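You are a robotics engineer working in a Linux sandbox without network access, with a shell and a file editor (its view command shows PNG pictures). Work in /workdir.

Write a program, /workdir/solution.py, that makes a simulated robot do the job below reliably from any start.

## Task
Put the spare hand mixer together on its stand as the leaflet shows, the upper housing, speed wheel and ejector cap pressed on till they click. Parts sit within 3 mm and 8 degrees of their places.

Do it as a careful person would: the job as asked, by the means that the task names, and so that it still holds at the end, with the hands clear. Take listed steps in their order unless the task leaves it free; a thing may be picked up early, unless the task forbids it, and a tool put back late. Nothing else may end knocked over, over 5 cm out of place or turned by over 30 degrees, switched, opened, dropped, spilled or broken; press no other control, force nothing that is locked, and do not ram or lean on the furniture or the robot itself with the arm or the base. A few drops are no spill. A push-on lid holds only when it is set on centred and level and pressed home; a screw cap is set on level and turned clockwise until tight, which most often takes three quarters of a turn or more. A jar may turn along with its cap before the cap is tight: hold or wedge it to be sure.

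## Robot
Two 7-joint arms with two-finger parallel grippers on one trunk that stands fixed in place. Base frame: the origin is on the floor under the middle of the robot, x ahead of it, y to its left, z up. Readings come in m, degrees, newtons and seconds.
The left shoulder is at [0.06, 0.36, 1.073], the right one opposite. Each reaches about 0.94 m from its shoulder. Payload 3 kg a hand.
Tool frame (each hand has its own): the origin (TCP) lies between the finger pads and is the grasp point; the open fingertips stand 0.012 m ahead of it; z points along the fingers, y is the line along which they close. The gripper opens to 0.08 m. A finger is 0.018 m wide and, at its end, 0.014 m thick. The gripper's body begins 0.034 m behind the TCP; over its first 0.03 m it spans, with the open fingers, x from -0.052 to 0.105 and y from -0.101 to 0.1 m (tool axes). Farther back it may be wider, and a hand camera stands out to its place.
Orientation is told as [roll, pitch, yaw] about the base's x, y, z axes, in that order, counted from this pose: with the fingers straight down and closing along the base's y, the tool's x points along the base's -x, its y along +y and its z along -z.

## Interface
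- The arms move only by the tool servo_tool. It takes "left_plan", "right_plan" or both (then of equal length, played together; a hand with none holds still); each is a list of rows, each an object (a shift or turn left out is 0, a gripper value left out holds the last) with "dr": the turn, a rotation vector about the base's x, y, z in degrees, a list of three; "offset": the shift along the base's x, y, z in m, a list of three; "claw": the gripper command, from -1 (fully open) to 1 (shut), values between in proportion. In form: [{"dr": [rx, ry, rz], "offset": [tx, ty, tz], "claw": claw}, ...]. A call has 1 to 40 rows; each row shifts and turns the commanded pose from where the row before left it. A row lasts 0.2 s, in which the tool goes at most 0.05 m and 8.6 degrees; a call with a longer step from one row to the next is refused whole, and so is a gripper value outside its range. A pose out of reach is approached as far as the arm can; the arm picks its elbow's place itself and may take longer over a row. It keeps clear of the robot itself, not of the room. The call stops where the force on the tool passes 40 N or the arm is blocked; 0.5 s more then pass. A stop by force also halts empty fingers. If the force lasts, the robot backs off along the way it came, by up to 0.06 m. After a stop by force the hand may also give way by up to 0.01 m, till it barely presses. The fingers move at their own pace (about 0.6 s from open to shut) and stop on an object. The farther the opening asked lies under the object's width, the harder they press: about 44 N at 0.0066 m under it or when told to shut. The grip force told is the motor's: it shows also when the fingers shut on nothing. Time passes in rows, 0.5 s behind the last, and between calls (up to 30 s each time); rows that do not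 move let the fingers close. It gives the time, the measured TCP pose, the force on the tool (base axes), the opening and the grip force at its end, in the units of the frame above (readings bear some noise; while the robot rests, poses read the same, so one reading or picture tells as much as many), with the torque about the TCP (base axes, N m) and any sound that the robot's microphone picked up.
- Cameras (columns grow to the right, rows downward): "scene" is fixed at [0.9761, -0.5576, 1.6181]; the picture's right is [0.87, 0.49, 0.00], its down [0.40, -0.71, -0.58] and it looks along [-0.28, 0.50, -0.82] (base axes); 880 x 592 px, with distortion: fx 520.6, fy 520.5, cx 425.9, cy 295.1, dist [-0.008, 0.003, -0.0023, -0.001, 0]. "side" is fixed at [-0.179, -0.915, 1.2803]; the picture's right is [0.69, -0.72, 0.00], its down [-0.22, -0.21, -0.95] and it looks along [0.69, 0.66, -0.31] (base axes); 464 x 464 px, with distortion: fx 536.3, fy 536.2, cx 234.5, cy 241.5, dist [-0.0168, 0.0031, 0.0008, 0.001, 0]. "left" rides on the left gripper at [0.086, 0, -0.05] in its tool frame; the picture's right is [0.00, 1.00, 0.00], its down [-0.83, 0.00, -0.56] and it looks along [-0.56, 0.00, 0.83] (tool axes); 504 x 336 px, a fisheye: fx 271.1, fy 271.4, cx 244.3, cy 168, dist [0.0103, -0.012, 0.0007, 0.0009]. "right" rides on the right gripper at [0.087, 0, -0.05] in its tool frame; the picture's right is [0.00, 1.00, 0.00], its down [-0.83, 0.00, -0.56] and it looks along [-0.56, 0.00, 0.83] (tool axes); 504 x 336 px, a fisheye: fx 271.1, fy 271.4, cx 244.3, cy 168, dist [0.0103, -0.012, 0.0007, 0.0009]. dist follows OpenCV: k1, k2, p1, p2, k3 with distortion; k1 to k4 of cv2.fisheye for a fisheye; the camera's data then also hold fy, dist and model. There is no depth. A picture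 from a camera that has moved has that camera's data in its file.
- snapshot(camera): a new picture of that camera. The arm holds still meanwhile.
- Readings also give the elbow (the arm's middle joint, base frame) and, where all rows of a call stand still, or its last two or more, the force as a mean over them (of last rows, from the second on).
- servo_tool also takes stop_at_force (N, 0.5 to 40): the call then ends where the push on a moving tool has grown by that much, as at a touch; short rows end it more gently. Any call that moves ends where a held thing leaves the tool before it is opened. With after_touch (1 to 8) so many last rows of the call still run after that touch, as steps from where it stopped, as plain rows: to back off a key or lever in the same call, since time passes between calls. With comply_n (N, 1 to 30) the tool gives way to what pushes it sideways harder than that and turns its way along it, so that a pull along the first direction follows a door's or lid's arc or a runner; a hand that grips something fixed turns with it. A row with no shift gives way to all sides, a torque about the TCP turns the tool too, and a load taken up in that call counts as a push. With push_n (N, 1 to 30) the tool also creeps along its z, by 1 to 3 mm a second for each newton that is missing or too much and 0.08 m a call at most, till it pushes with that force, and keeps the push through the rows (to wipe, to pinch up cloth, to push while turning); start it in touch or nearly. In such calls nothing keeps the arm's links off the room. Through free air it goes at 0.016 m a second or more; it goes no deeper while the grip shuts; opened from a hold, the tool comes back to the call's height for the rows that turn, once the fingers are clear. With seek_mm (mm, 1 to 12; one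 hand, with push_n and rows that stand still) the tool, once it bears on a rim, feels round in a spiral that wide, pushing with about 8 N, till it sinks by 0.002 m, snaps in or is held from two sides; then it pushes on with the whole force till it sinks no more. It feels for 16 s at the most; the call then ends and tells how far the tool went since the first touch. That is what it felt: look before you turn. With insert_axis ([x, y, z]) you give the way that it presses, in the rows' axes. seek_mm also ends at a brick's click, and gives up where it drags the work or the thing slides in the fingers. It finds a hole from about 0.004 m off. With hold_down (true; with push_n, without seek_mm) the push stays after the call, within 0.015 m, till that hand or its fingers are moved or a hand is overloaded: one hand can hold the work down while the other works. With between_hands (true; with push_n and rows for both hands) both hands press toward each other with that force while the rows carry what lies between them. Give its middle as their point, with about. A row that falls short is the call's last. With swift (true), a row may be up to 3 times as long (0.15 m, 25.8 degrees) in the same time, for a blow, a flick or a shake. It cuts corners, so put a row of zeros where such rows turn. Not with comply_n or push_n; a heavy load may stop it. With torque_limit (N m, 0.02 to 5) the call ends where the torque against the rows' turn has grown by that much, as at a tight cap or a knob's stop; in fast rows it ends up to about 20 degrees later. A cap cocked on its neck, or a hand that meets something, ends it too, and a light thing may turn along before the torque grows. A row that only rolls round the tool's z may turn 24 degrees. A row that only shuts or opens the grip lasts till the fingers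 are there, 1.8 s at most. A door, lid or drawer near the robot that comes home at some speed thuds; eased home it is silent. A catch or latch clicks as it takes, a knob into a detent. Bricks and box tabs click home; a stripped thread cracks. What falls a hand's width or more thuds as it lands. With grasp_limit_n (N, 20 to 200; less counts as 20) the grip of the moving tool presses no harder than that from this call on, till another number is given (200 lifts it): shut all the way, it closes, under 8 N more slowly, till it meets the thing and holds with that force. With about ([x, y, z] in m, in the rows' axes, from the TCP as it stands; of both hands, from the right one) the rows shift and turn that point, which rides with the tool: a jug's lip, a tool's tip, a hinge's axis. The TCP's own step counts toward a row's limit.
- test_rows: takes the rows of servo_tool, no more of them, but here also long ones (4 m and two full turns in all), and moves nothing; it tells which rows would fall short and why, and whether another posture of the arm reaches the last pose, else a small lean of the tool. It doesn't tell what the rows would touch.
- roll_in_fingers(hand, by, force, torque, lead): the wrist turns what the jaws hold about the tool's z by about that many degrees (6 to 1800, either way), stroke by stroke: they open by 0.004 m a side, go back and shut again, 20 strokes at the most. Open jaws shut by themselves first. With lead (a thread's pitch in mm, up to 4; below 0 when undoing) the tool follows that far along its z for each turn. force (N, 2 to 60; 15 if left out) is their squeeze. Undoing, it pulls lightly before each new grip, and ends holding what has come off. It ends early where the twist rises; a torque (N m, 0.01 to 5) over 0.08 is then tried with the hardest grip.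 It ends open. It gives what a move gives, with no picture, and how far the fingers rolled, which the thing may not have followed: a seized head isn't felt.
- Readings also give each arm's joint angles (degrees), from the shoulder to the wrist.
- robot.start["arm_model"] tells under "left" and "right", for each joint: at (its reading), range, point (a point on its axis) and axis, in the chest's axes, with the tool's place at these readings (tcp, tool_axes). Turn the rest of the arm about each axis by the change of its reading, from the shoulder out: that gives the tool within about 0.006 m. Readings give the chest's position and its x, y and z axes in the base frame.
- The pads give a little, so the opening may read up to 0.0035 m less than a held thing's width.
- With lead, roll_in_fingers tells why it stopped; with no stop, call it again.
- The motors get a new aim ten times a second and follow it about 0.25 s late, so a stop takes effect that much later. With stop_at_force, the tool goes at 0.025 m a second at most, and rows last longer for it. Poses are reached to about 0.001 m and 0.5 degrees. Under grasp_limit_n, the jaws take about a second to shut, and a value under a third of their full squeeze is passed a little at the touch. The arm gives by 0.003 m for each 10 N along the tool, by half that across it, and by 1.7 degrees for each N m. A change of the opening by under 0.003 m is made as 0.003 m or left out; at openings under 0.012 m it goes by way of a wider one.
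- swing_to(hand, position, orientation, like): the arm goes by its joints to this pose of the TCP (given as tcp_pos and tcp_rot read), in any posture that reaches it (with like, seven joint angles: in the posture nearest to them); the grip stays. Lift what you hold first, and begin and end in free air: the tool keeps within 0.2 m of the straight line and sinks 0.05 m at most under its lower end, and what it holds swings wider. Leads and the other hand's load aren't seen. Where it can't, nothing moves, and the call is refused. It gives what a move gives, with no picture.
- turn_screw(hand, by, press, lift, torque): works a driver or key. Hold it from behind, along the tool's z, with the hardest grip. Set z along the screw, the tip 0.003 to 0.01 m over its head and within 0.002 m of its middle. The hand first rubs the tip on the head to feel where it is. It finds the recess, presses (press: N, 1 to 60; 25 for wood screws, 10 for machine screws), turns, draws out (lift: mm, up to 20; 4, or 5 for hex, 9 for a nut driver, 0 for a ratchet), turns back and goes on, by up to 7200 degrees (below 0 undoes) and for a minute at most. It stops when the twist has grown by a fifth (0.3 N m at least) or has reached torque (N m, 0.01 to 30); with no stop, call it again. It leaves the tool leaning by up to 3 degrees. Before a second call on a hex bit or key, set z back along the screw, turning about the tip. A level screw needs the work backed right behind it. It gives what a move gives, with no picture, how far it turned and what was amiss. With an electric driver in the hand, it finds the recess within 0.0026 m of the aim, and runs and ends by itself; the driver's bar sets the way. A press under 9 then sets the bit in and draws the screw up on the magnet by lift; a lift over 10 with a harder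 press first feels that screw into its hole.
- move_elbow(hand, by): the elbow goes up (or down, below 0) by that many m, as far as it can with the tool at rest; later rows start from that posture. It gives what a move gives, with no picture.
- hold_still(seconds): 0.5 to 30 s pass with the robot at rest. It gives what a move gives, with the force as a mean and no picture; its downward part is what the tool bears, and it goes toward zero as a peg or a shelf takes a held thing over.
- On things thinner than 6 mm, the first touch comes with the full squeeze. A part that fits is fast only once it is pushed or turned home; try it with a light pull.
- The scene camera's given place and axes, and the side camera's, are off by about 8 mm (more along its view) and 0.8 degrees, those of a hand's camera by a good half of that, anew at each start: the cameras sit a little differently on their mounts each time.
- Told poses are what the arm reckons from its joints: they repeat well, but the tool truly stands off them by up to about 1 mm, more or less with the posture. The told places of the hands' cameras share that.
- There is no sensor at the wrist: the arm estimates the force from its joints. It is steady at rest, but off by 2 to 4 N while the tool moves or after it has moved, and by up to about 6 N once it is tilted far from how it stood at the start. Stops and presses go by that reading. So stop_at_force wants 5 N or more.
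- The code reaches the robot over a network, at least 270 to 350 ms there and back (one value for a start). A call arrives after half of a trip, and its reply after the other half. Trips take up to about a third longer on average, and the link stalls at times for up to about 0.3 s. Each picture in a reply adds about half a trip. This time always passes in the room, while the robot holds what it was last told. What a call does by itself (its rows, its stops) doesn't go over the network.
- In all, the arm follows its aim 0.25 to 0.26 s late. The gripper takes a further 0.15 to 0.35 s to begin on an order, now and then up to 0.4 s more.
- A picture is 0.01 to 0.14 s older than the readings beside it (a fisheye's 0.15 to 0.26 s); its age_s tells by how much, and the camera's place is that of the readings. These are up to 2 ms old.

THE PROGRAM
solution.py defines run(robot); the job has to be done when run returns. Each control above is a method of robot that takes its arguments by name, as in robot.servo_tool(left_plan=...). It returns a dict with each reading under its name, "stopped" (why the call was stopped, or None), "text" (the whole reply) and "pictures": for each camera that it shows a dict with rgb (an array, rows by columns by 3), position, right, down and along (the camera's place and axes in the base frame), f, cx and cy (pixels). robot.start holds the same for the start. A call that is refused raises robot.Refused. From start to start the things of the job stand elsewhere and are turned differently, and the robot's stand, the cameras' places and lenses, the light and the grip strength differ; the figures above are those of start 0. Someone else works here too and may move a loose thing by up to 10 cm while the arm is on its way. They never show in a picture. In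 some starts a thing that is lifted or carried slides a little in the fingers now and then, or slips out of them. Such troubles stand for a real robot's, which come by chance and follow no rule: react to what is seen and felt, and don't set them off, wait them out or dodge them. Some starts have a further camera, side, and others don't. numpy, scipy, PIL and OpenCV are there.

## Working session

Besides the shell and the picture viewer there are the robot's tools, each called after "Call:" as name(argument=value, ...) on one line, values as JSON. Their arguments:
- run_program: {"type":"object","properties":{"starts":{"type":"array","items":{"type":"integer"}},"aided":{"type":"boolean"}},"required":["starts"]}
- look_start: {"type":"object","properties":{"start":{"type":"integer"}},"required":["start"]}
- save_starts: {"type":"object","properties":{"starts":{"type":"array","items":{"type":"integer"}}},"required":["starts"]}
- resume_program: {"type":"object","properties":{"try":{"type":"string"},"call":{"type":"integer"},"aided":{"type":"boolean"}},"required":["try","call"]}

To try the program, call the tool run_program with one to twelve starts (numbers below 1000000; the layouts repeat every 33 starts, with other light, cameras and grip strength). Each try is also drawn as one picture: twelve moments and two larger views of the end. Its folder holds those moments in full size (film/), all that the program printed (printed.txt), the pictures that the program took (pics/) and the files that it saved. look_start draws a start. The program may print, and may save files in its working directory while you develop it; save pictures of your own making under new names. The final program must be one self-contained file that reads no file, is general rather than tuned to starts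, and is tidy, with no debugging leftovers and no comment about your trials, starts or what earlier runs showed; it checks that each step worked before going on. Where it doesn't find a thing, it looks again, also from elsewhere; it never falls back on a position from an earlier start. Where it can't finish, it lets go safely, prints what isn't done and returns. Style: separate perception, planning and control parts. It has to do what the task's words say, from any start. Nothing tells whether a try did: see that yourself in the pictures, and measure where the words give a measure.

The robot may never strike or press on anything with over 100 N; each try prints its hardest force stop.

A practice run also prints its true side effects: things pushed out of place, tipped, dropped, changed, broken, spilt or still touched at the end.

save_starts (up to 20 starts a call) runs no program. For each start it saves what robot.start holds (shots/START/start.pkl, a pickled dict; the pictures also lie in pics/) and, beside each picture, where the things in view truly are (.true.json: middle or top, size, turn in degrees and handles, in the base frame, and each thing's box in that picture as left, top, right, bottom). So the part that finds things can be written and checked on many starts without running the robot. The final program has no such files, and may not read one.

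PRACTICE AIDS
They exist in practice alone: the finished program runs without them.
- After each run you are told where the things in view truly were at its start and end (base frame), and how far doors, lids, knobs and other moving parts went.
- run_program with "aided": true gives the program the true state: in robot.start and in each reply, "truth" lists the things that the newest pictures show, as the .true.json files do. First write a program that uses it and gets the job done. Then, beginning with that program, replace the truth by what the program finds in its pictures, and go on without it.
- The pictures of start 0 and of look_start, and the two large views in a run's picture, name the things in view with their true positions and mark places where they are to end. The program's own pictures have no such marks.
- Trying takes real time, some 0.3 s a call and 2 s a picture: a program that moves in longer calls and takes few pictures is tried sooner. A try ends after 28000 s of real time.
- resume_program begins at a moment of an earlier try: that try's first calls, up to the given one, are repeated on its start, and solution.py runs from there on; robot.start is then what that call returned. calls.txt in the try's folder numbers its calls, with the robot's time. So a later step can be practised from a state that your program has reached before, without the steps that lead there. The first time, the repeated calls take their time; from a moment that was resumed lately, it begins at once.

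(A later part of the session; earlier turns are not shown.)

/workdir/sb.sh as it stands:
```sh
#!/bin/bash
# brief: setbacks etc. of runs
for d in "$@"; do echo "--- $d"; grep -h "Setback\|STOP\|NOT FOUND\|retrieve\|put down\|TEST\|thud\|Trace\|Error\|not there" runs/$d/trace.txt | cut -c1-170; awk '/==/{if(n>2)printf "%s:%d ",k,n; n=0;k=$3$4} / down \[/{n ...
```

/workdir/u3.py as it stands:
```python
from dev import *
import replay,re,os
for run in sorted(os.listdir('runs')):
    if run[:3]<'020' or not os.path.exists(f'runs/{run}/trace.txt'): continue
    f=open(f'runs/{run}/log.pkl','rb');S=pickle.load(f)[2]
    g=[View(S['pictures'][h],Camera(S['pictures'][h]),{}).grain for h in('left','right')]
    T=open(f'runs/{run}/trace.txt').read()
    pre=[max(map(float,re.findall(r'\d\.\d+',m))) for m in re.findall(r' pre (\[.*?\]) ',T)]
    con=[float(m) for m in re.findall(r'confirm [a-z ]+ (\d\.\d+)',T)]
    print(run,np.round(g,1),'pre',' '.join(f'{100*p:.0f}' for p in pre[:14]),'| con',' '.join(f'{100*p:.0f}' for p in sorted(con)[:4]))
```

```bash
cd /workdir && export OMP_NUM_THREADS=1 OPENBLAS_NUM_THREADS=1; sed -i "s/if run\[:3\]<'020' or/if run[:3]<'024' or/" u3.py; python u3.py; cat src/b_mesh.py | sed -n 1,160p
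```

```text
024_start200 [1.3 1.1] pre 70 73 53 50 54 45 | con 
024_start201 [1.1 1.2] pre 52 47 46 49 48 49 | con 
024_start202 [1.3 0.8] pre 57 | con 
024_start203 [1.2 0.8] pre 59 61 | con 59
024_start204 [0.9 0.9] pre 51 68 57 60 73 62 78 | con 54 68 72 73
024_start205 [1.2 0.8] pre 51 83 85 70 | con 41 53
024_start206 [0.8 1. ] pre 48 76 76 87 89 83 68 87 80 83 81 | con 51
024_start207 [1. 1.] pre 56 77 75 78 72 64 72 72 58 | con 56
024_start208 [1.  1.2] pre 51 67 66 58 60 76 55 56 57 59 | con 50 55 62 63


# ======================================================================================
# Part models
# ======================================================================================


def circle(radius, z, count=20):
    angle = np.arange(count) * 2 * np.pi / count
    return np.c_[radius * np.cos(angle), radius * np.sin(angle), np.full(count, z)]


def rectangle(length, width, z, corner=0.0):
    a, b = length / 2, width / 2
    if corner == 0:
        return np.array([[a, b, z], [-a, b, z], [-a, -b, z], [a, -b, z]], float)
    points = []
    for quarter, (sx, sy) in enumerate([(1, 1), (-1, 1), (-1, -1), (1, -1)]):
        for angle in np.radians(90 * quarter + np.array([0, 45, 90])):
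            points.append([sx * (a - corner) + corner * np.cos(angle),
                           sy * (b - corner) + corner * np.sin(angle), z])
    return np.array(points)


def oval(a, b, z, power=4.0, count=48):
    """A superellipse with half axes a and b."""
    angle = np.arange(count) * 2 * np.pi / count
    c, s = np.cos(angle), np.sin(angle)
    radius = (np.abs(c) ** power + np.abs(s) ** power) ** (-1 / power)
    return np.c_[a * radius * c, b * radius * s, np.full(count, z)]


def thinned(points, cell):
    """The first of the points in each cell of a grid."""
    return points[np.unique(np.round(points / cell), axis=0, return_index=True)[1]]


class Shape:
    """A surface of quadrilaterals, with points along the edges that a camera may see."""

    SHARP = np.cos(np.radians(50))

    def __init__(self, spacing=1.5):
        self.spacing = spacing
        self.quads = np.zeros((0, 4, 3))
        self.samples = np.zeros((0, 14))    # point, tangent, both faces' normals, crease and rim weight
        self.solids = []                    # the corners of each piece

    def loft(self, rings, at=np.eye(4), caps=(True, True), crease=1.0, rim=1.0):
        """Adds the skin over anticlockwise rings, listed up the outside and down the inside."""
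        rings = apply(at, np.array(rings))
        after = np.roll(rings, -1, axis=1)
        quads = np.stack([rings[:-1], after[:-1], after[1:], rings[1:]], axis=2)
        normals = unit(np.cross(quads[:, :, 2] - quads[:, :, 0], quads[:, :, 3] - quads[:, :, 1]))
        axis = np.tile(at[:3, 2], (1, rings.shape[1], 1))
        below = np.concatenate([-axis if caps[0] else normals[:1], normals])
        above = np.concatenate([normals, axis if caps[1] else normals[-1:]])
        self.add_edges(rings, after, below, above, crease, rim)
        self.add_edges(rings[:-1], rings[1:], np.roll(normals, 1, axis=1), normals, crease, rim)
        faces = [self.quads, quads.reshape(-1, 4, 3)]
        for ring, capped in zip((rings[0][::-1], rings[-1]), caps):
            if capped:
                faces.append(np.array([ring[[i, i + 1, -i - 2, -i - 1]] for i in range(len(ring) // 2 - 1)]))
        self.quads = np.concatenate(faces)
        self.solids.append(rings.reshape(-1, 3))
        return self

    def lathe(self, profile, at=np.eye(4), count=20, **options):
        return self.loft([circle(radius, z, count) for radius, z in profile], at, **options)

    def box(self, length, width, low, high, at=np.eye(4), fillet=0.0, **options):
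        if fillet == 0:
            return self.loft([rectangle(length, width, z) for z in (low, high)], at, **options)
        steps = [(1.0, 0.0), (0.293, 0.293), (0.0, 1.0)]
        levels = [(inset, low + rise * fillet) for inset, rise in steps]
        levels += [(inset, high - rise * fillet) for inset, rise in steps[::-1]]
        return self.loft([rectangle(length - 2 * fillet * inset, width - 2 * fillet * inset, z,
                                    fillet * (1.01 - inset)) for inset, z in levels], at, **options)

    def outline(self, ring, at=np.eye(4), weight=1.0):
        """Adds a closed line that is drawn on a face whose normal is the z axis of at."""
        ring = apply(at, ring)
        normal = np.tile(at[:3, 2], (len(ring), 1))
        self.add_edges(ring, np.roll(ring, -1, axis=0), normal, normal, weight, 0.0, drawn=True)
        return self

    def line(self, start, end, normal, weight=1.0):
        """Adds a straight line that is drawn on a face with this normal."""
        start, end, normal = (np.array(v, float) for v in (start, end, normal))
        self.add_edges(start, end, normal, normal, weight, 0.0, drawn=True)
        return self

    def add_edges(self, starts, ends, left, right, crease, rim, drawn=False):
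        starts, ends, left, right = (v.reshape(-1, 3) for v in (starts, ends, left, right))
        sharp = drawn | (np.sum(left * right, axis=1) < self.SHARP)
        counts = np.maximum(1, np.round(np.linalg.norm(ends - starts, axis=1) / self.spacing)).astype(int)
        edge = np.repeat(np.arange(len(counts)), counts)
        along = (np.arange(len(edge)) - np.repeat(np.cumsum(counts) - counts, counts) + 0.5) / counts[edge]
        span = (ends - starts)[edge]
        share = np.minimum(1, np.linalg.norm(span, axis=1) / counts[edge] / self.spacing)
        self.samples = np.concatenate([self.samples, np.c_[
            starts[edge] + along[:, None] * span, unit(span), left[edge], right[edge],
            crease * sharp[edge] * share, rim * share]])

    @cached_property
    def cloud(self):
        """Points on the surface: close together along the edges, wider apart on the faces."""
        points = [self.samples[:, :3], *self.solids]
        for a, b, c, d in self.quads:
            u, v = (np.linspace(0, 1, int(np.linalg.norm(side) / self.spacing / 3) + 2)[1:-1] for side in (b - a, d - a))
            near, far = a + np.outer(u, b - a), d + np.outer(u, c - d)
            points.append((near + v[:, None, None] * (far - near)).reshape(-1, 3))
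        points = np.concatenate(points)
        return thinned(points[np.argsort(-points[:, 2])], 2.5)

    @cached_property
    def bounds(self):
        corners = np.concatenate(self.solids)
        return np.array([corners.min(axis=0), corners.max(axis=0)])

    @cached_property
    def middle(self):
        return self.bounds.mean(axis=0)

    @cached_property
    def radius(self):
        return np.linalg.norm(self.cloud - self.middle, axis=1).max()

    def spans(self, point):
        """Tells whether the point lies over or under this shape."""
        return bool(np.all((point[:2] > self.bounds[0, :2]) & (point[:2] < self.bounds[1, :2])))

    def edges_seen_from(self, eye):
        """Points, tangents, weights and outward directions (zero at creases) of edges that face the eye."""
        point, tangent, left, right = (self.samples[:, i:i + 3] for i in (0, 3, 6, 9))
        a, b = (np.sum(normal * (eye - point), axis=1) > 0 for normal in (left, right))
        weight = np.where(a != b, self.samples[:, 13], self.samples[:, 12] * a)
        keep = weight > 0
        return point[keep], tangent[keep], weight[keep], ((left + right) * (a != b)[:, None])[keep]

    def hides(self, eye, points, slack=0.6):
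        """Tells for each point whether this shape lies between it and the eye."""
        reach = np.linalg.norm(points - eye, axis=1)
        rays = ((points - eye) / reach[:, None]).astype(np.float32)
        if not np.any(np.linalg.norm(np.cross(rays, self.middle - eye), axis=1) < self.radius):
            return np.zeros(len(points), bool)
        quads = self.quads - eye
        normal = np.cross(quads[:, 2] - quads[:, 0], quads[:, 3] - quads[:, 1])
        height = np.sum(normal * quads.mean(axis=1), axis=1)
        quads, normal, height = quads[height < 0], normal[height < 0], height[height < 0]
        sides = np.cross(quads, np.roll(quads, -1, axis=1)).astype(np.float32)
        inside = rays @ sides[:, 0].T <= 0
        for side in (1, 2, 3):
            inside &= rays @ sides[:, side].T <= 0
        ray, face = np.nonzero(inside)
        slope = np.sum(rays[ray] * normal[face], axis=1)
        hit = (slope < 0) & (height[face] > slope * (reach[ray] - slack))
        return np.bincount(ray[hit], minlength=len(points)) > 0
```

```bash
cd /workdir && ./mk "" && tail -1 solution.py && free -m | head -2 && du -sh runs && df -h /workdir | tail -1
```

```text
OPT=dict()
               total        used        free      shared  buff/cache   available
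Mem:            3984         351        3115          13         749        3633
2.1G	runs
/dev/vda        252G  3.8G   78G   5% /
```

Call:
run_program(starts=[330,331,334,337,339,340,341,342,344,345,346,347], aided=true)

```text
start 330: the program ran to its end; ended at 976 s after 401 calls; force stops 0; side effects: none; picture: runs/025_start330/film.png
truly, at the start (base frame, m): lower mixer housing middle [0.639, 0.16, 0.757], turned -89.0 degrees; worm wheel middle [0.776, 0.181, 0.77], turned -87.0 degrees; brush holder middle [0.661, -0.184, 0.758], turned -125.0 degrees; spare beater middle [0.851, 0.23, 0.819], turned -87.0 degrees; worm wheel middle [0.779, 0.121, 0.77], turned -87.0 degrees; brush holder middle [0.739, -0.263, 0.758], turned -94.0 degrees; spare beater middle [0.855, 0.15, 0.819], turned -87.0 degrees; mixer motor middle [0.665, -0.028, 0.758], turned -92.0 degrees; speed switch middle [0.629, -0.428, 0.759], turned -73.0 degrees; ejector yoke middle [0.61, -0.127, 0.752], turned -67.0 degrees; ejector spring middle [0.773, 0.236, 0.756], turned -87.0 degrees; upper mixer housing middle [0.816, -0.416, 0.791], turned -78.0 degrees; speed wheel middle [0.657, -0.27, 0.747], turned -65.0 degrees; ejector cap middle [0.676, -0.406, 0.749], turned -120.0 degrees; mixer stand middle [0.764, -0.106, 0.763], turned -90.0 degrees
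truly, at the end (base frame, m): lower mixer housing middle [0.764, -0.09, 0.777], turned -91.0 degrees; worm wheel middle [0.782, -0.04, 0.788], turned -118.0 degrees; brush holder middle [0.783, -0.124, 0.782], turned -89.0 degrees; spare beater middle [0.79, -0.209, 0.831], turned -177.0 degrees; worm wheel middle [0.747, -0.04, 0.788], turned -64.0 degrees; brush holder middle [0.744, -0.123, 0.782], turned -91.0 degrees; spare beater middle [0.734, -0.209, 0.831], turned 179.0 degrees; mixer motor middle [0.764, -0.087, 0.782], turned -91.0 degrees; speed switch middle [0.763, -0.164, 0.783], turned 89.0 degrees; ejector yoke middle [0.765, -0.04, 0.81], turned 89.0 degrees; upper mixer housing middle [0.764, -0.09, 0.84], turned -91.0 degrees; speed wheel middle [0.764, -0.07, 0.889], turned 23.0 degrees; ejector cap middle [0.764, -0.034, 0.891], turned 63.0 degrees
Done: the mixer is assembled.

start 331: the program ran to its end; ended at 1051 s after 400 calls; force stops 0; side effects: none; picture: runs/025_start331/film.png
truly, at the start (base frame, m): lower mixer housing middle [0.636, 0.214, 0.757], turned -100.0 degrees; worm wheel middle [0.785, 0.269, 0.77], turned -81.0 degrees; brush holder middle [0.598, -0.306, 0.758], turned -65.0 degrees; spare beater middle [0.854, 0.325, 0.819], turned -81.0 degrees; worm wheel middle [0.794, 0.21, 0.77], turned -81.0 degrees; brush holder middle [0.641, -0.345, 0.758], turned -114.0 degrees; spare beater middle [0.866, 0.246, 0.819], turned -81.0 degrees; mixer motor middle [0.637, 0.001, 0.758], turned -122.0 degrees; speed switch middle [0.642, -0.422, 0.759], turned -76.0 degrees; ejector yoke middle [0.651, -0.207, 0.752], turned -74.0 degrees; ejector spring middle [0.777, 0.323, 0.756], turned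 -81.0 degrees; upper mixer housing middle [0.848, -0.417, 0.791], turned -67.0 degrees; speed wheel middle [0.666, -0.309, 0.747], turned -75.0 degrees; ejector cap middle [0.713, -0.448, 0.749], turned -102.0 degrees; mixer stand middle [0.764, -0.106, 0.763], turned -90.0 degrees; drying board middle [0.828, 0.25, 0.756], turned -81.0 degrees
truly, at the end (base frame, m): lower mixer housing middle [0.765, -0.089, 0.777], turned -90.0 degrees; worm wheel middle [0.783, -0.039, 0.788], turned -115.0 degrees; brush holder middle [0.745, -0.123, 0.782], turned -90.0 degrees; spare beater middle [0.736, -0.208, 0.831], turned 180.0 degrees; worm wheel middle [0.748, -0.039, 0.788], turned 126.0 degrees; brush holder middle [0.784, -0.123, 0.782], turned -89.0 degrees; spare beater middle [0.792, -0.208, 0.831], turned -177.0 degrees; mixer motor middle [0.765, -0.086, 0.782], turned -90.0 degrees; speed switch middle [0.765, -0.163, 0.783], turned -90.0 degrees; ejector yoke middle [0.766, -0.039, 0.81], turned 91.0 degrees; upper mixer housing middle [0.765, -0.089, 0.84], turned -90.0 degrees; speed wheel middle [0.765, -0.069, 0.889], turned 14.0 degrees; ejector cap middle [0.765, -0.033, 0.891], turned 67.0 degrees
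Done: the mixer is assembled.

start 334: the program ran to its end; ended at 940 s after 387 calls; force stops 0; side effects: none; picture: runs/025_start334/film.png
truly, at the start (base frame, m): lower mixer housing middle [0.632, 0.156, 0.757], turned -80.0 degrees; worm wheel middle [0.811, 0.272, 0.77], turned -92.0 degrees; brush holder middle [0.623, -0.286, 0.758], turned -74.0 degrees; spare beater middle [0.89, 0.315, 0.819], turned -92.0 degrees; worm wheel middle [0.809, 0.212, 0.77], turned -92.0 degrees; brush holder middle [0.731, -0.355, 0.758], turned -102.0 degrees; spare beater middle [0.887, 0.235, 0.819], turned -92.0 degrees; mixer motor middle [0.597, -0.038, 0.758], turned -100.0 degrees; speed switch middle [0.685, -0.453, 0.759], turned -123.0 degrees; ejector yoke middle [0.628, -0.146, 0.752], turned -91.0 degrees; ejector spring middle [0.813, 0.327, 0.756], turned -92.0 degrees; upper mixer housing middle [0.819, -0.409, 0.791], turned -74.0 degrees; speed wheel middle [0.599, -0.216, 0.747], turned -125.0 degrees; ejector cap middle [0.719, -0.404, 0.749], turned -106.0 degrees; mixer stand middle [0.764, -0.106, 0.763], turned -90.0 degrees
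truly, at the end (base frame, m): lower mixer housing middle [0.765, -0.09, 0.777], turned -90.0 degrees; worm wheel middle [0.747, -0.04, 0.788], turned -76.0 degrees; brush holder middle [0.785, -0.123, 0.782], turned -90.0 degrees; spare beater middle [0.736, -0.208, 0.831], turned -180.0 degrees; worm wheel middle [0.782, -0.039, 0.788], turned -137.0 degrees; brush holder middle [0.746, -0.123, 0.782], turned 91.0 degrees; spare beater middle [0.792, -0.205, 0.831], turned -177.0 degrees; mixer motor middle [0.765, -0.086, 0.782], turned -90.0 degrees; speed switch middle [0.765, -0.164, 0.783], turned -90.0 degrees; ejector yoke middle [0.764, -0.039, 0.81], turned 90.0 degrees; upper mixer housing middle [0.765, -0.09, 0.84], turned -90.0 degrees; speed wheel middle [0.765, -0.07, 0.889], turned -28.0 degrees; ejector cap middle [0.765, -0.034, 0.891], turned 58.0 degrees
Done: the mixer is assembled.

start 337: the program ran to its end; ended at 1452 s after 444 calls; force stops 0; side effects: hm spring on the floor; picture: runs/025_start337/film.png
truly, at the start (base frame, m): lower mixer housing middle [0.658, 0.183, 0.757], turned -82.0 degrees; worm wheel middle [0.78, 0.223, 0.77], turned -99.0 degrees; brush holder middle [0.687, -0.356, 0.758], turned -67.0 degrees; spare beater middle [0.863, 0.255, 0.819], turned -99.0 degrees; worm wheel middle [0.77, 0.164, 0.77], turned -99.0 degrees; brush holder middle [0.604, -0.336, 0.758], turned -88.0 degrees; spare beater middle [0.85, 0.176, 0.819], turned -99.0 degrees; mixer motor middle [0.62, -0.019, 0.758], turned -110.0 degrees; speed switch middle [0.585, -0.389, 0.759], turned -86.0 degrees; ejector yoke middle [0.6, -0.145, 0.752], turned -102.0 degrees; ejector spring middle [0.789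, 0.277, 0.756], turned -99.0 degrees; upper mixer housing middle [0.84, -0.422, 0.791], turned -89.0 degrees; speed wheel middle [0.668, -0.256, 0.747], turned -109.0 degrees; ejector cap middle [0.832, -0.295, 0.749], turned -113.0 degrees; mixer stand middle [0.764, -0.106, 0.763], turned -90.0 degrees; drying board middle [0.815, 0.192, 0.756], turned -99.0 degrees
truly, at the end (base frame, m): lower mixer housing middle [0.765, -0.091, 0.777], turned -90.0 degrees; worm wheel middle [0.747, -0.041, 0.788], turned -72.0 degrees; brush holder middle [0.745, -0.124, 0.782], turned -90.0 degrees; spare beater middle [0.863, 0.255, 0.819], turned -99.0 degrees; worm wheel middle [0.782, -0.041, 0.788], turned -109.0 degrees; brush holder middle [0.784, -0.124, 0.782], turned -91.0 degrees; spare beater middle [0.85, 0.176, 0.819], turned -99.0 degrees; mixer motor middle [0.765, -0.087, 0.782], turned -90.0 degrees; speed switch middle [0.764, -0.165, 0.783], turned -92.0 degrees; ejector yoke middle [0.766, -0.04, 0.81], turned -90.0 degrees; upper mixer housing middle [0.84, -0.422, 0.791], turned -89.0 degrees; speed wheel middle [0.668, -0.256, 0.747], turned -109.0 degrees; ejector cap middle [0.832, -0.295, 0.749], turned -113.0 degrees
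Stopped: the ejector spring could not be put in place.
Not done: ejector spring, upper housing, ejector cap, speed wheel, beater, beater.

start 339: the program ran to its end; ended at 964 s after 350 calls; force stops 0; side effects: none; picture: runs/025_start339/film.png
truly, at the start (base frame, m): lower mixer housing middle [0.641, 0.209, 0.757], turned -90.0 degrees; worm wheel middle [0.779, 0.197, 0.77], turned -100.0 degrees; brush holder middle [0.678, -0.25, 0.758], turned -101.0 degrees; spare beater middle [0.863, 0.228, 0.819], turned -100.0 degrees; worm wheel middle [0.768, 0.138, 0.77], turned -100.0 degrees; brush holder middle [0.595, -0.341, 0.758], turned -78.0 degrees; spare beater middle [0.849, 0.149, 0.819], turned -100.0 degrees; mixer motor middle [0.62, -0.014, 0.758], turned -90.0 degrees; speed switch middle [0.647, -0.453, 0.759], turned -102.0 degrees; ejector yoke middle [0.656, -0.122, 0.752], turned -114.0 degrees; ejector spring middle [0.788, 0.251, 0.756], turned -100.0 degrees; upper mixer housing middle [0.849, -0.414, 0.791], turned -64.0 degrees; speed wheel middle [0.625, -0.22, 0.747], turned -79.0 degrees; ejector cap middle [0.671, -0.376, 0.749], turned -89.0 degrees; mixer stand middle [0.764, -0.106, 0.763], turned -90.0 degrees; drying board middle [0.814, 0.165, 0.756], turned -100.0 degrees
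truly, at the end (base frame, m): lower mixer housing middle [0.765, -0.091, 0.777], turned -90.0 degrees; worm wheel middle [0.748, -0.041, 0.788], turned -74.0 degrees; brush holder middle [0.784, -0.125, 0.782], turned -91.0 degrees; spare beater middle [0.86, 0.228, 0.819], turned -100.0 degrees; worm wheel middle [0.783, -0.041, 0.788], turned -142.0 degrees; brush holder middle [0.745, -0.124, 0.782], turned -91.0 degrees; spare beater middle [0.849, 0.149, 0.819], turned -100.0 degrees; mixer motor middle [0.765, -0.088, 0.782], turned -90.0 degrees; speed switch middle [0.765, -0.164, 0.783], turned -90.0 degrees; ejector yoke middle [0.765, -0.04, 0.81], turned -90.0 degrees; ejector spring middle [0.788, 0.032, 0.746], turned 71.0 degrees; upper mixer housing middle [0.849, -0.414, 0.791], turned -64.0 degrees; speed wheel middle [0.625, -0.22, 0.747], turned -79.0 degrees; ejector cap middle [0.671, -0.376, 0.749], turned -89.0 degrees
Stopped: the ejector spring could not be put in place.
Not done: ejector spring, upper housing, ejector cap, speed wheel, beater, beater.

start 340: the program ran to its end; ended at 1451 s after 507 calls; force stops 0; side effects: none; picture: runs/025_start340/film.png
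truly, at the start (base frame, m): lower mixer housing middle [0.681, 0.209, 0.757], turned -108.0 degrees; worm wheel middle [0.807, 0.241, 0.77], turned -89.0 degrees; brush holder middle [0.677, -0.193, 0.758], turned -127.0 degrees; spare beater middle [0.883, 0.287, 0.819], turned -89.0 degrees; worm wheel middle [0.809, 0.181, 0.77], turned -89.0 degrees; brush holder middle [0.612, -0.336, 0.758], turned -85.0 degrees; spare beater middle [0.885, 0.207, 0.819], turned -89.0 degrees; mixer motor middle [0.633, -0.097, 0.758], turned -95.0 degrees; speed switch middle [0.6, -0.386, 0.759], turned -59.0 degrees; ejector yoke middle [0.658, -0.255, 0.752], turned -102.0 degrees; ejector spring middle [0.806, 0.296, 0.756], turned -89.0 degrees; upper mixer housing middle [0.831, -0.424, 0.791], turned -69.0 degrees; speed wheel middle [0.597, -0.29, 0.747], turned -95.0 degrees; ejector cap middle [0.722, -0.416, 0.749], turned -102.0 degrees; mixer stand middle [0.764, -0.106, 0.763], turned -90.0 degrees
truly, at the end (base frame, m): lower mixer housing middle [0.764, -0.089, 0.777], turned -89.0 degrees; worm wheel middle [0.782, -0.039, 0.788], turned -109.0 degrees; brush holder middle [0.744, -0.123, 0.782], turned -89.0 degrees; spare beater middle [0.792, -0.205, 0.831], turned -178.0 degrees; worm wheel middle [0.747, -0.039, 0.788], turned -134.0 degrees; brush holder middle [0.784, -0.122, 0.782], turned -89.0 degrees; spare beater middle [0.734, -0.206, 0.831], turned 149.0 degrees; mixer motor middle [0.764, -0.086, 0.782], turned -89.0 degrees; speed switch middle [0.765, -0.163, 0.783], turned -89.0 degrees; ejector yoke middle [0.765, -0.039, 0.81], turned 91.0 degrees; upper mixer housing middle [0.764, -0.089, 0.84], turned -89.0 degrees; speed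 wheel middle [0.764, -0.069, 0.889], turned -4.0 degrees; ejector cap middle [0.764, -0.033, 0.891], turned 69.0 degrees
Stopped: the beater could not be put in place.
Not done: beater.

start 341: the program ran to its end; ended at 853 s after 339 calls; force stops 0; side effects: none; picture: runs/025_start341/film.png
truly, at the start (base frame, m): lower mixer housing middle [0.67, 0.17, 0.757], turned -117.0 degrees; worm wheel middle [0.825, 0.212, 0.77], turned -98.0 degrees; brush holder middle [0.603, -0.316, 0.758], turned -112.0 degrees; spare beater middle [0.908, 0.245, 0.819], turned -98.0 degrees; worm wheel middle [0.817, 0.152, 0.77], turned -98.0 degrees; brush holder middle [0.641, -0.382, 0.758], turned -96.0 degrees; spare beater middle [0.897, 0.166, 0.819], turned -98.0 degrees; mixer motor middle [0.652, -0.036, 0.758], turned -105.0 degrees; speed switch middle [0.631, -0.477, 0.759], turned -94.0 degrees; ejector yoke middle [0.624, -0.276, 0.752], turned -86.0 degrees; ejector spring middle [0.833, 0.266, 0.756], turned -98.0 degrees; upper mixer housing middle [0.849, -0.353, 0.791], turned -117.0 degrees; speed wheel middle [0.628, -0.198, 0.747], turned -126.0 degrees; ejector cap middle [0.719, -0.397, 0.749], turned -127.0 degrees; mixer stand middle [0.764, -0.106, 0.763], turned -90.0 degrees; drying board middle [0.861, 0.181, 0.756], turned -98.0 degrees
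truly, at the end (base frame, m): lower mixer housing middle [0.765, -0.089, 0.777], turned -90.0 degrees; worm wheel middle [0.747, -0.039, 0.788], turned -79.0 degrees; brush holder middle [0.784, -0.123, 0.782], turned -90.0 degrees; spare beater middle [0.792, -0.208, 0.831], turned 180.0 degrees; worm wheel middle [0.782, -0.039, 0.788], turned -53.0 degrees; brush holder middle [0.745, -0.123, 0.782], turned -90.0 degrees; spare beater middle [0.736, -0.211, 0.831], turned 170.0 degrees; mixer motor middle [0.765, -0.086, 0.782], turned -90.0 degrees; speed switch middle [0.765, -0.164, 0.783], turned -90.0 degrees; ejector yoke middle [0.764, -0.039, 0.81], turned 90.0 degrees; ejector spring middle [0.763, -0.039, 0.815], turned -98.0 degrees; upper mixer housing middle [0.765, -0.089, 0.84], turned -90.0 degrees; speed wheel middle [0.765, -0.069, 0.889], turned -38.0 degrees; ejector cap middle [0.765, -0.033, 0.891], turned 40.0 degrees
Done: the mixer is assembled.

start 342: the program ran to its end; ended at 789 s after 317 calls; force stops 0; side effects: none; picture: runs/025_start342/film.png
truly, at the start (base frame, m): lower mixer housing middle [0.62, 0.163, 0.757], turned -101.0 degrees; worm wheel middle [0.794, 0.178, 0.77], turned -82.0 degrees; brush holder middle [0.567, -0.203, 0.758], turned -90.0 degrees; spare beater middle [0.865, 0.233, 0.819], turned -82.0 degrees; worm wheel middle [0.802, 0.119, 0.77], turned -82.0 degrees; brush holder middle [0.667, -0.306, 0.758], turned -120.0 degrees; spare beater middle [0.875, 0.154, 0.819], turned -82.0 degrees; mixer motor middle [0.603, -0.075, 0.758], turned -90.0 degrees; speed switch middle [0.623, -0.327, 0.759], turned -121.0 degrees; ejector yoke middle [0.664, -0.257, 0.752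], turned -109.0 degrees; ejector spring middle [0.787, 0.233, 0.756], turned -82.0 degrees; upper mixer housing middle [0.825, -0.407, 0.791], turned -75.0 degrees; speed wheel middle [0.716, -0.308, 0.747], turned -76.0 degrees; ejector cap middle [0.693, -0.442, 0.749], turned -76.0 degrees; mixer stand middle [0.764, -0.106, 0.763], turned -90.0 degrees; drying board middle [0.837, 0.159, 0.756], turned -82.0 degrees
truly, at the end (base frame, m): lower mixer housing middle [0.765, -0.089, 0.777], turned -90.0 degrees; worm wheel middle [0.782, -0.039, 0.788], turned -98.0 degrees; brush holder middle [0.746, -0.123, 0.782], turned -90.0 degrees; spare beater middle [0.736, -0.21, 0.831], turned -180.0 degrees; worm wheel middle [0.747, -0.039, 0.788], turned -95.0 degrees; brush holder middle [0.784, -0.123, 0.782], turned -90.0 degrees; spare beater middle [0.791, -0.206, 0.831], turned -180.0 degrees; mixer motor middle [0.765, -0.086, 0.782], turned -90.0 degrees; speed switch middle [0.765, -0.163, 0.783], turned -90.0 degrees; ejector yoke middle [0.764, -0.038, 0.81], turned -89.0 degrees; ejector spring middle [0.763, -0.038, 0.815], turned -85.0 degrees; upper mixer housing middle [0.765, -0.089, 0.84], turned -90.0 degrees; speed wheel middle [0.765, -0.069, 0.889], turned -18.0 degrees; ejector cap middle [0.764, -0.033, 0.891], turned 90.0 degrees
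Done: the mixer is assembled.

start 344: the program ran to its end; ended at 1771 s after 469 calls; force stops 0; side effects: none; picture: runs/025_start344/film.png
truly, at the start (base frame, m): lower mixer housing middle [0.658, 0.221, 0.757], turned -91.0 degrees; worm wheel middle [0.806, 0.204, 0.77], turned -80.0 degrees; brush holder middle [0.644, -0.263, 0.758], turned -110.0 degrees; spare beater middle [0.874, 0.261, 0.819], turned -80.0 degrees; worm wheel middle [0.817, 0.144, 0.77], turned -80.0 degrees; brush holder middle [0.64, -0.39, 0.758], turned -55.0 degrees; spare beater middle [0.889, 0.183, 0.819], turned -80.0 degrees; mixer motor middle [0.643, -0.005, 0.758], turned -99.0 degrees; speed switch middle [0.65, -0.441, 0.759], turned -106.0 degrees; ejector yoke middle [0.639, -0.198, 0.752], turned -100.0 degrees; ejector spring middle [0.797, 0.258, 0.756], turned -80.0 degrees; upper mixer housing middle [0.841, -0.389, 0.791], turned -99.0 degrees; speed wheel middle [0.748, -0.305, 0.747], turned -92.0 degrees; ejector cap middle [0.748, -0.442, 0.749], turned -119.0 degrees; mixer stand middle [0.764, -0.106, 0.763], turned -90.0 degrees
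truly, at the end (base frame, m): lower mixer housing middle [0.765, -0.091, 0.777], turned -90.0 degrees; worm wheel middle [0.782, -0.041, 0.788], turned -94.0 degrees; brush holder middle [0.746, -0.124, 0.782], turned -90.0 degrees; spare beater middle [0.874, 0.26, 0.819], turned -80.0 degrees; worm wheel middle [0.747, -0.041, 0.788], turned -72.0 degrees; brush holder middle [0.784, -0.124, 0.782], turned -90.0 degrees; spare beater middle [0.888, 0.181, 0.819], turned -80.0 degrees; mixer motor middle [0.765, -0.087, 0.782], turned -90.0 degrees; speed switch middle [0.765, -0.165, 0.783], turned -91.0 degrees; ejector yoke middle [0.766, -0.042, 0.81], turned 90.0 degrees; ejector spring middle [0.749, -0.033, 0.813], turned -111.0 degrees; upper mixer housing middle [0.841, -0.389, 0.791], turned -99.0 degrees; speed wheel middle [0.748, -0.305, 0.747], turned -92.0 degrees; ejector cap middle [0.748, -0.442, 0.749], turned -119.0 degrees
Stopped: the ejector spring could not be put in place.
Not done: ejector spring, upper housing, ejector cap, speed wheel, beater, beater.

start 345: the program ran to its end; ended at 1091 s after 416 calls; force stops 0; side effects: none; picture: runs/025_start345/film.png
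truly, at the start (base frame, m): lower mixer housing middle [0.691, 0.219, 0.757], turned -88.0 degrees; worm wheel middle [0.799, 0.213, 0.77], turned -77.0 degrees; brush holder middle [0.581, -0.319, 0.758], turned -82.0 degrees; spare beater middle [0.865, 0.274, 0.819], turned -77.0 degrees; worm wheel middle [0.812, 0.154, 0.77], turned -77.0 degrees; brush holder middle [0.575, -0.384, 0.758], turned -73.0 degrees; spare beater middle [0.882, 0.195, 0.819], turned -77.0 degrees; mixer motor middle [0.652, -0.024, 0.758], turned -81.0 degrees; speed switch middle [0.689, -0.482, 0.759], turned -54.0 degrees; ejector yoke middle [0.644, -0.19, 0.752], turned -54.0 degrees; ejector spring middle [0.787, 0.267, 0.756], turned -77.0 degrees; upper mixer housing middle [0.827, -0.408, 0.791], turned -91.0 degrees; speed wheel middle [0.689, -0.344, 0.747], turned -97.0 degrees; ejector cap middle [0.723, -0.414, 0.749], turned -107.0 degrees; mixer stand middle [0.764, -0.106, 0.763], turned -90.0 degrees
truly, at the end (base frame, m): lower mixer housing middle [0.765, -0.089, 0.777], turned -90.0 degrees; worm wheel middle [0.747, -0.039, 0.788], turned -78.0 degrees; brush holder middle [0.785, -0.122, 0.782], turned -90.0 degrees; spare beater middle [0.734, -0.21, 0.831], turned -180.0 degrees; worm wheel middle [0.782, -0.039, 0.788], turned -58.0 degrees; brush holder middle [0.745, -0.123, 0.782], turned -90.0 degrees; spare beater middle [0.794, -0.21, 0.831], turned -177.0 degrees; mixer motor middle [0.765, -0.086, 0.782], turned -89.0 degrees; speed switch middle [0.765, -0.163, 0.783], turned -91.0 degrees; ejector yoke middle [0.764, -0.039, 0.81], turned 89.0 degrees; upper mixer housing middle [0.765, -0.089, 0.84], turned -90.0 degrees; speed wheel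 middle [0.765, -0.069, 0.889], turned -1.0 degrees; ejector cap middle [0.765, -0.033, 0.891], turned 62.0 degrees
Done: the mixer is assembled.

start 346: the program ran to its end; ended at 1079 s after 374 calls; force stops 0; side effects: none; picture: runs/025_start346/film.png
truly, at the start (base frame, m): lower mixer housing middle [0.677, 0.183, 0.757], turned -99.0 degrees; worm wheel middle [0.802, 0.248, 0.77], turned -78.0 degrees; brush holder middle [0.72, -0.274, 0.758], turned -103.0 degrees; spare beater middle [0.868, 0.308, 0.819], turned -78.0 degrees; worm wheel middle [0.815, 0.189, 0.77], turned -78.0 degrees; brush holder middle [0.601, -0.331, 0.758], turned -78.0 degrees; spare beater middle [0.885, 0.23, 0.819], turned -78.0 degrees; mixer motor middle [0.624, -0.121, 0.758], turned -96.0 degrees; speed switch middle [0.657, -0.332, 0.759], turned -60.0 degrees; ejector yoke middle [0.594, -0.224, 0.752], turned -88.0 degrees; ejector spring middle [0.79, 0.301, 0.756], turned -78.0 degrees; upper mixer housing middle [0.853, -0.35, 0.791], turned -110.0 degrees; speed wheel middle [0.594, -0.284, 0.747], turned -95.0 degrees; ejector cap middle [0.645, -0.404, 0.749], turned -112.0 degrees; mixer stand middle [0.764, -0.106, 0.763], turned -90.0 degrees; drying board middle [0.846, 0.232, 0.756], turned -78.0 degrees
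truly, at the end (base frame, m): lower mixer housing middle [0.764, -0.091, 0.777], turned -90.0 degrees; worm wheel middle [0.747, -0.041, 0.788], turned -83.0 degrees; brush holder middle [0.784, -0.124, 0.782], turned -90.0 degrees; spare beater middle [0.865, 0.308, 0.819], turned -78.0 degrees; worm wheel middle [0.782, -0.041, 0.788], turned -93.0 degrees; brush holder middle [0.744, -0.124, 0.782], turned -90.0 degrees; spare beater middle [0.885, 0.231, 0.819], turned -78.0 degrees; mixer motor middle [0.764, -0.087, 0.782], turned -90.0 degrees; speed switch middle [0.763, -0.165, 0.783], turned -91.0 degrees; ejector yoke middle [0.646, 0.146, 0.752], turned -60.0 degrees; ejector spring middle [0.646, 0.146, 0.757], turned 122.0 degrees; upper mixer housing middle [0.853, -0.35, 0.791], turned -110.0 degrees; speed wheel middle [0.594, -0.284, 0.747], turned -95.0 degrees; ejector cap middle [0.645, -0.404, 0.749], turned -112.0 degrees
Stopped: the ejector yoke could not be put in place.
Not done: ejector yoke, upper housing, ejector cap, speed wheel, beater, beater.

start 347: the program ran to its end; ended at 1117 s after 408 calls; force stops 0; side effects: none; picture: runs/025_start347/film.png
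truly, at the start (base frame, m): lower mixer housing middle [0.648, 0.178, 0.757], turned -72.0 degrees; worm wheel middle [0.758, 0.28, 0.77], turned -90.0 degrees; brush holder middle [0.666, -0.181, 0.758], turned -70.0 degrees; spare beater middle [0.835, 0.325, 0.819], turned -90.0 degrees; worm wheel middle [0.757, 0.22, 0.77], turned -90.0 degrees; brush holder middle [0.667, -0.315, 0.758], turned -56.0 degrees; spare beater middle [0.834, 0.245, 0.819], turned -90.0 degrees; mixer motor middle [0.641, -0.049, 0.758], turned -91.0 degrees; speed switch middle [0.662, -0.422, 0.759], turned -81.0 degrees; ejector yoke middle [0.622, -0.263, 0.752], turned -98.0 degrees; ejector spring middle [0.758, 0.335, 0.756], turned -90.0 degrees; upper mixer housing middle [0.866, -0.376, 0.791], turned -90.0 degrees; speed wheel middle [0.595, -0.185, 0.747], turned -129.0 degrees; ejector cap middle [0.789, -0.389, 0.749], turned -57.0 degrees; mixer stand middle [0.764, -0.106, 0.763], turned -90.0 degrees; drying board middle [0.797, 0.255, 0.756], turned -90.0 degrees
truly, at the end (base frame, m): lower mixer housing middle [0.765, -0.09, 0.777], turned -90.0 degrees; worm wheel middle [0.783, -0.041, 0.788], turned -102.0 degrees; brush holder middle [0.745, -0.124, 0.782], turned -90.0 degrees; spare beater middle [0.736, -0.206, 0.831], turned 180.0 degrees; worm wheel middle [0.748, -0.041, 0.788], turned -136.0 degrees; brush holder middle [0.784, -0.124, 0.782], turned -90.0 degrees; spare beater middle [0.79, -0.207, 0.831], turned -178.0 degrees; mixer motor middle [0.765, -0.087, 0.782], turned -90.0 degrees; speed switch middle [0.765, -0.164, 0.783], turned -90.0 degrees; ejector yoke middle [0.766, -0.041, 0.81], turned 90.0 degrees; ejector spring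 middle [0.766, -0.041, 0.815], turned -119.0 degrees; upper mixer housing middle [0.765, -0.09, 0.84], turned -90.0 degrees; speed wheel middle [0.765, -0.07, 0.889], turned -38.0 degrees; ejector cap middle [0.765, -0.034, 0.891], turned 48.0 degrees
Done: the mixer is assembled.
```

```bash
cd /workdir; for s in 330 331 334 341 342 345 347; do ./sb.sh 025_start$s | cut -c1-150; done
```

```text
--- 025_start330
Setback: the speed switch does not go home.
[191] put down 14.28 0.00 [645. 120. 740.] 0.00 [ 0. -0. -1.]
[207] retrieve [645.7 120.6 761.7] [(0.56, 177), (0.54, 1), (0.53, 4), (0.43, 14), (0.35, 168)] err[0.7 0.1 0.4] yaw-0 lean0/0
speedswitch:14 
--- 025_start331
    [38] STOP stopped in row 4 (right hand): the held thing left the tool; the commanded pose is now the measured one
Setback: the motor has slipped out.
[51] retrieve [626.  -22.5 764. ] [(0.65, 1), (0.64, 1), (0.58, 179), (0.53, 176), (0.35, 95)] err[ 1.7 -1.3  0. ] yaw0 lean0/0
    [103] STOP stopped in row 7 (left hand): the held thing left the tool; the commanded pose is now the measured one
Setback: the worm wheel has slipped out.
[116] retrieve [802.2 189.7 761. ] [(0.6, 47), (0.4, 113), (0.34, 31), (0.34, 124), (0.34, 2)] err[ 0.6  0.3 -0.6] yaw0 lean49/47
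[124] put down 8.59 0.00 [645.  145.  739.5] 0.00 [-0.4 -0.7 -0.6]
[137] retrieve [645.1 145.2 761.6] [(0.45, 4), (0.36, 129), (0.36, 127), (0.35, 114), (0.34, 43)] err[ 0.4  0.1 -0.2] yaw0 lean0/0
wormwheel:3 wormwheel:3 speedwheel:3 
--- 025_start334
[136] put down 9.55 0.00 [ 645. -330.  740.] 0.00 [-0.   0.1 -1. ]
[148] retrieve [ 644.7 -330.2  758.2] [(0.75, 0), (0.74, 1), (0.74, 0), (0.74, 1), (0.74, 180)] err[ 1.4 -0.6  0. ] yaw3 lean0/0
wormwheel:6 speedswitch:3 ejectorcap:3 speedwheel:6 
--- 025_start341
upperhousing:3 ejectorcap:4 speedwheel:3 
--- 025_start342
ejectorcap:3 
--- 025_start345
[192] retrieve [765.3 -39.9 814.2] [(0.44, 37), (0.43, 35), (0.42, 141), (0.42, 50), (0.42, 44)] err[1.6 1.7 1.4] yaw0 lean37/0
[200] put down 6.23 0.00 [645. 145. 740.] 0.00 [ 0.1  0.  -1. ]
[216] retrieve [645.7 146.1 746.6] [(0.46, 89), (0.46, 93), (0.44, 7), (0.43, 150), (0.4, 19)] err[1.3 0.8 0.5] yaw0 lean90/90
[224] put down 8.25 0.00 [642.2 143.4 742.5] 24.00 [ 0.5  0.3 -0.9]
[236] retrieve [645.2 144.5 750.1] [(0.48, 5), (0.43, 94), (0.42, 133), (0.39, 39), (0.39, 38)] err[ 0.4  0.8 -0.1] yaw0 lean0/180
ejectorspring:3 ejectorcap:3 speedwheel:4 
--- 025_start347
[11] NOT FOUND ejector spring [(0.33, 0), (0.23, 0)]
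    [25] STOP stopped in row 6 (right hand): the held thing left the tool; the commanded pose is now the measured one
Setback: the lower housing has slipped out.
[40] retrieve [638.  185.9 779. ] [(0.42, 2), (0.37, 2), (0.22, 139), (0.22, 139), (0.22, 139)] err[ 0.6 -0.3 -0.1] yaw1 lean0/0
[239] put down 5.90 0.00 [ 670. -530.  740.] 0.00 [-0.1 -0.1 -1. ]
[260] retrieve [ 662. -530.  785.] [(0.76, 0), (0.52, 1), (0.48, 4), (0.31, 115), (0.3, 114)] err[ 1.3 -0.7  0.4] yaw0 lean0/0
    [289] STOP stopped in row 14 (right hand): the held thing left the tool; the commanded pose is now the measured one
    [289] heard: thud
Setback: the ejector cap has slipped out.
[300] retrieve [ 914.3 -320.7  749. ] [(0.82, 2), (0.76, 12), (0.62, 93), (0.57, 89), (0.49, 51)] err[ 1.6 -0.4 -0.2] yaw0 lean0/0
wormwheel:5 speedswitch:4 
```

```bash
cd /workdir && for s in 337 339 344; do echo "--- $s"; grep -h "NOT FOUND" runs/025_start$s/trace.txt; awk '/== ejector spring/{f=1} f' runs/025_start$s/trace.txt | head -24 | cut -c1-170; done
```

```text
--- 337
[167] == ejector spring 384.10
[167] plan left 3.10 (13, 0.45, 'seat', 15.0) [ 0.3 -0.  -1. ] [[ 0.3  0.  -1. ]
 [ 0.   0.  17. ]]
[171] pre [0.53] err[ 0.4  0.3 -0.1] yaw0 lean0/0 [ 0.3  0.1 -0.  -0.  -0.  -0. ]
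[175] at part -1.03 [-0.1  0.4 -1.1 -0.3  0.   0.2]
[176] gripped 12.20 13 [-0.4 -0.  -0.9 -0.   0.1  0. ]
[177]   taken 0.39 [-5.6 -0.1  0.6 -0.  -0.   0. ] err[ 6.  -0.6 -0.5] yaw0 lean0/0
[180]   in hand 0.61 [ 0.   0.  -1.4  0.   0.2 -0. ] err[ 4.9 -3.1 -1.4] yaw0 lean0/0
[180] parent [0.61] err[ 0.7 -0.5 -0.1] yaw0 lean0/0
[184] down [0. 0.] 14.04 [ 0.3 -0.7 14.   0.2  0.1 -0.1] [0.9, -0.6, 1.3]
[188] down [-1.  0.] 14.15 [-0.9 -0.8 14.1  0.1  0.  -0.1] [0.7, -0.3, 0.7]
[192] down [0. 1.] 13.95 [ 0.8  0.  13.9  0.  -0.2  0.2] [-0.5, -1.0, 0.2]
[195] down [-1.  1.] 13.93 [-1.1  0.9 13.9  0.   0.2 -0.2] [0.7, -1.4, 1.0]
[199] down [ 0.5 -1.5] 14.05 [ 0.9 -1.8 14.  -0.2 -0.5  0.2] [1.0, 0.2, 2.3]
[202] down [ 1.5 -0.5] 14.05 [ 1.3  0.  14.  -0.1 -0.1  0.2] [0.4, -0.7, 0.7]
[205] down [0. 2.] 14.13 [ 0.2  1.8 14.1 -0.1 -0.1 -0.3] [1.1, -0.2, 0.0]
[209] down [-0.5 -2. ] 14.06 [ 0.  -2.7 14.  -0.1 -0.1 -0.3] [0.1, -0.6, 1.4]
[214] down [-1.5 -1.5] 13.94 [-1.2 -2.4 13.9  0.4 -0.1 -0.3] [0.6, -1.5, 1.5]
[217] down [1.5 1.5] 14.14 [ 1.5  0.8 14.1 -0.1 -0.1 -0.3] [-0.9, -1.5, 2.6]
[220] down [-2.5  0. ] 14.13 [-2.6 -0.3 14.1 -0.1  0.4  0.2] [-0.2, -0.7, 1.1]
[223] down [ 2.  -1.5] 14.03 [ 1.9 -1.9 14.   0.3 -0.2  0.2] [-0.5, -0.7, 1.4]
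[228] down [-1.   2.5] 13.93 [-0.4  2.2 13.9 -0.1  0.4  0.2] [0.7, -0.6, 1.1]
[231] down [-2.  2.] 14.26 [-1.4  1.2 14.2  0.3 -0.2 -0.3] [1.0, -0.2, 0.5]
Setback: the ejector spring does not go home.
--- 339
[182] == ejector spring 453.40
[182] plan left 3.15 (13, 0.45, 'seat', 15.0) [ 0.3 -0.  -1. ] [[ 0.3  0.  -1. ]
 [ 0.   0.  17. ]]
[185] pre [0.58] err[ 0.6 -0.5 -0.1] yaw0 lean0/0 [-0.6  0.6 -0.   0.  -0.   0. ]
[187] at part -0.33 [-0.3 -0.5 -0.4 -0.   0.   0.1]
[188] gripped 12.40 13 [-0.3  0.  -0.2  0.   0.1  0. ]
[189]   taken 0.38 [-5.2 -0.2  0.5 -0.   0.   0. ] err[ 5.7 -0.  -0.6] yaw0 lean0/0
[192]   in hand 0.63 [ 0.  -0.  -1.2 -0.   0.1  0. ] err[ 5.  -2.8 -1.4] yaw0 lean0/0
[192] parent [0.69] err[ 1.5 -2.2  0. ] yaw0 lean0/0
[196] down [0. 0.] 13.85 [ 0.1 -0.4 13.8 -0.2 -0.7 -0.2] [-2.1, -2.5, 0.5]
[199] down [-1.   0.5] 13.64 [-1.   0.3 13.6 -0.1 -0.2 -0.2] [-3.5, -0.5, -0.7]
[204] down [0.5 1. ] 13.64 [ 0.7  1.1 13.6 -0.1  0.2  0.3] [-1.8, -0.8, 1.5]
[208] down [-1. -1.] 13.64 [-1.3 -1.2 13.6  0.1 -0.3 -0.2] [-2.1, -0.3, -1.1]
[211] down [ 1. -1.] 13.75 [ 1.8 -1.5 13.7  0.   0.1  0.3] [0.6, -0.7, -0.3]
[216] down [1.5 0. ] 13.85 [ 1.3 -0.6 13.8  0.   0.1  0.3] [-2.4, -2.1, 0.5]
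[220] down [ 0. -2.] 13.65 [ 0.  -2.7 13.6  0.  -0.2 -0.1] [-2.7, 0.8, 0.2]
[223] down [-0.5  2. ] 13.53 [-0.2  2.2 13.5 -0.  -0.   0.3] [-2.2, -0.7, 0.8]
[226] down [-1.5  1.5] 13.64 [-1.   1.  13.6 -0.2 -0.3 -0.3] [-0.4, -2.8, -0.5]
[229] down [2. 1.] 13.75 [ 1.8  0.4 13.7 -0.2 -0.3 -0.3] [-2.4, 0.5, 0.6]
[234] down [-2.5  0. ] 13.71 [-2.1 -0.4 13.7 -0.2 -0.3 -0.3] [-3.0, -0.2, -0.5]
[237] down [1.5 2. ] 13.85 [ 1.6  1.5 13.8 -0.   0.1 -0.2] [-4.1, -0.1, 1.4]
[241] down [-2.5  1. ] 13.76 [-1.6  0.1 13.7  0.4  0.1  0.3] [-1.2, -1.0, -1.9]
[245] down [-2. -2.] 13.74 [-1.6 -2.3 13.7 -0.2 -0.3 -0.3] [-1.1, 0.7, 1.1]
Setback: the ejector spring does not go home.
--- 344
[164] == ejector spring 406.20
[164] plan left 3.00 (13, 0.45, 'seat', 15.0) [ 0.2 -0.1 -1. ] [[ 0.3  0.  -1. ]
 [ 0.   0.  17. ]]
[168] pre [0.53] err[-0.1  1.  -0.1] yaw0 lean0/0 [-0.8  0.3 -0.  -0.   0.  -0. ]
[170] at part -0.17 [-0.   0.1 -0.2  0.1  0.1 -0.3]
[171] gripped 12.20 13 [-0.1 -0.  -0.2  0.  -0.1 -0. ]
[172]   taken 0.43 [-4.9 -0.1  0.6 -0.  -0.   0. ] err[ 4.6 -1.4 -0.5] yaw0 lean0/0
[175]   in hand 0.68 [-0.  -0.  -1.2  0.  -0.2 -0. ] err[ 3.6 -1.7 -1.5] yaw0 lean0/0
[175] parent [0.66] err[ 0.7 -0.9 -0.2] yaw0 lean0/0
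[179] down [0. 0.] 14.21 [-0.2 -0.2 14.2  0.1 -0.2  0.3] [0.0, -1.4, 1.5]
[182] down [0.5 1. ] 14.19 [ 1.1  0.5 14.2 -0.3 -0.  -0.3] [-0.6, 0.3, 0.4]
[185] down [-1. -1.] 14.21 [-1.1 -1.2 14.2  0.1 -0.2  0.3] [-0.7, 0.2, 1.0]
[188] down [-1.  1.] 14.31 [-0.5  0.5 14.3 -0.1  0.3 -0.1] [-0.4, 0.5, 0.5]
[193] down [ 1. -1.] 14.12 [ 1.8 -1.9 14.1 -0.2  0.  -0.1] [0.7, 0.5, 1.5]
[198] down [-2.  0.] 14.21 [-2.  -0.5 14.2  0.   0.2  0.2] [-0.1, -1.4, 1.3]
[201] down [ 0. -2.] 13.90 [ 0.2 -2.2 13.9 -0.   0.1  0.2] [0.4, 0.9, 1.3]
[204] down [0. 2.] 14.31 [ 0.1  2.4 14.3 -0.1 -0.2 -0.3] [-0.3, -1.3, 0.9]
[207] down [2. 0.] 14.20 [ 2.3 -0.5 14.2 -0.1 -0.2  0.3] [-0.4, -0.8, 0.4]
[210] down [-2.  1.] 14.31 [-1.4  0.7 14.3  0.1  0.3 -0.2] [0.5, -0.9, 1.6]
[214] down [2. 1.] 14.20 [ 2.3  0.9 14.2 -0.1 -0.2 -0.3] [0.0, -0.3, 1.8]
[218] down [1.5 2. ] 14.31 [ 2.   1.5 14.3 -0.2 -0.4  0.3] [-0.7, 0.0, 0.6]
[223] down [-2. -2.] 14.21 [-1.6 -2.4 14.2  0.2 -0.1 -0.2] [-0.9, -1.1, 1.1]
[226] down [-1.5  2.5] 0.01 [-1.5  2.6  0.  -0.3 -0.  -0.2] [-1.1, 0.2, 4.2]
[230]   confirm ejector spring 0.69 [   3.4    1.8   -1.    -0.5    0.7 -119.8] err[ 6.3 -3.4 -1.8] yaw0 lean1/0
```

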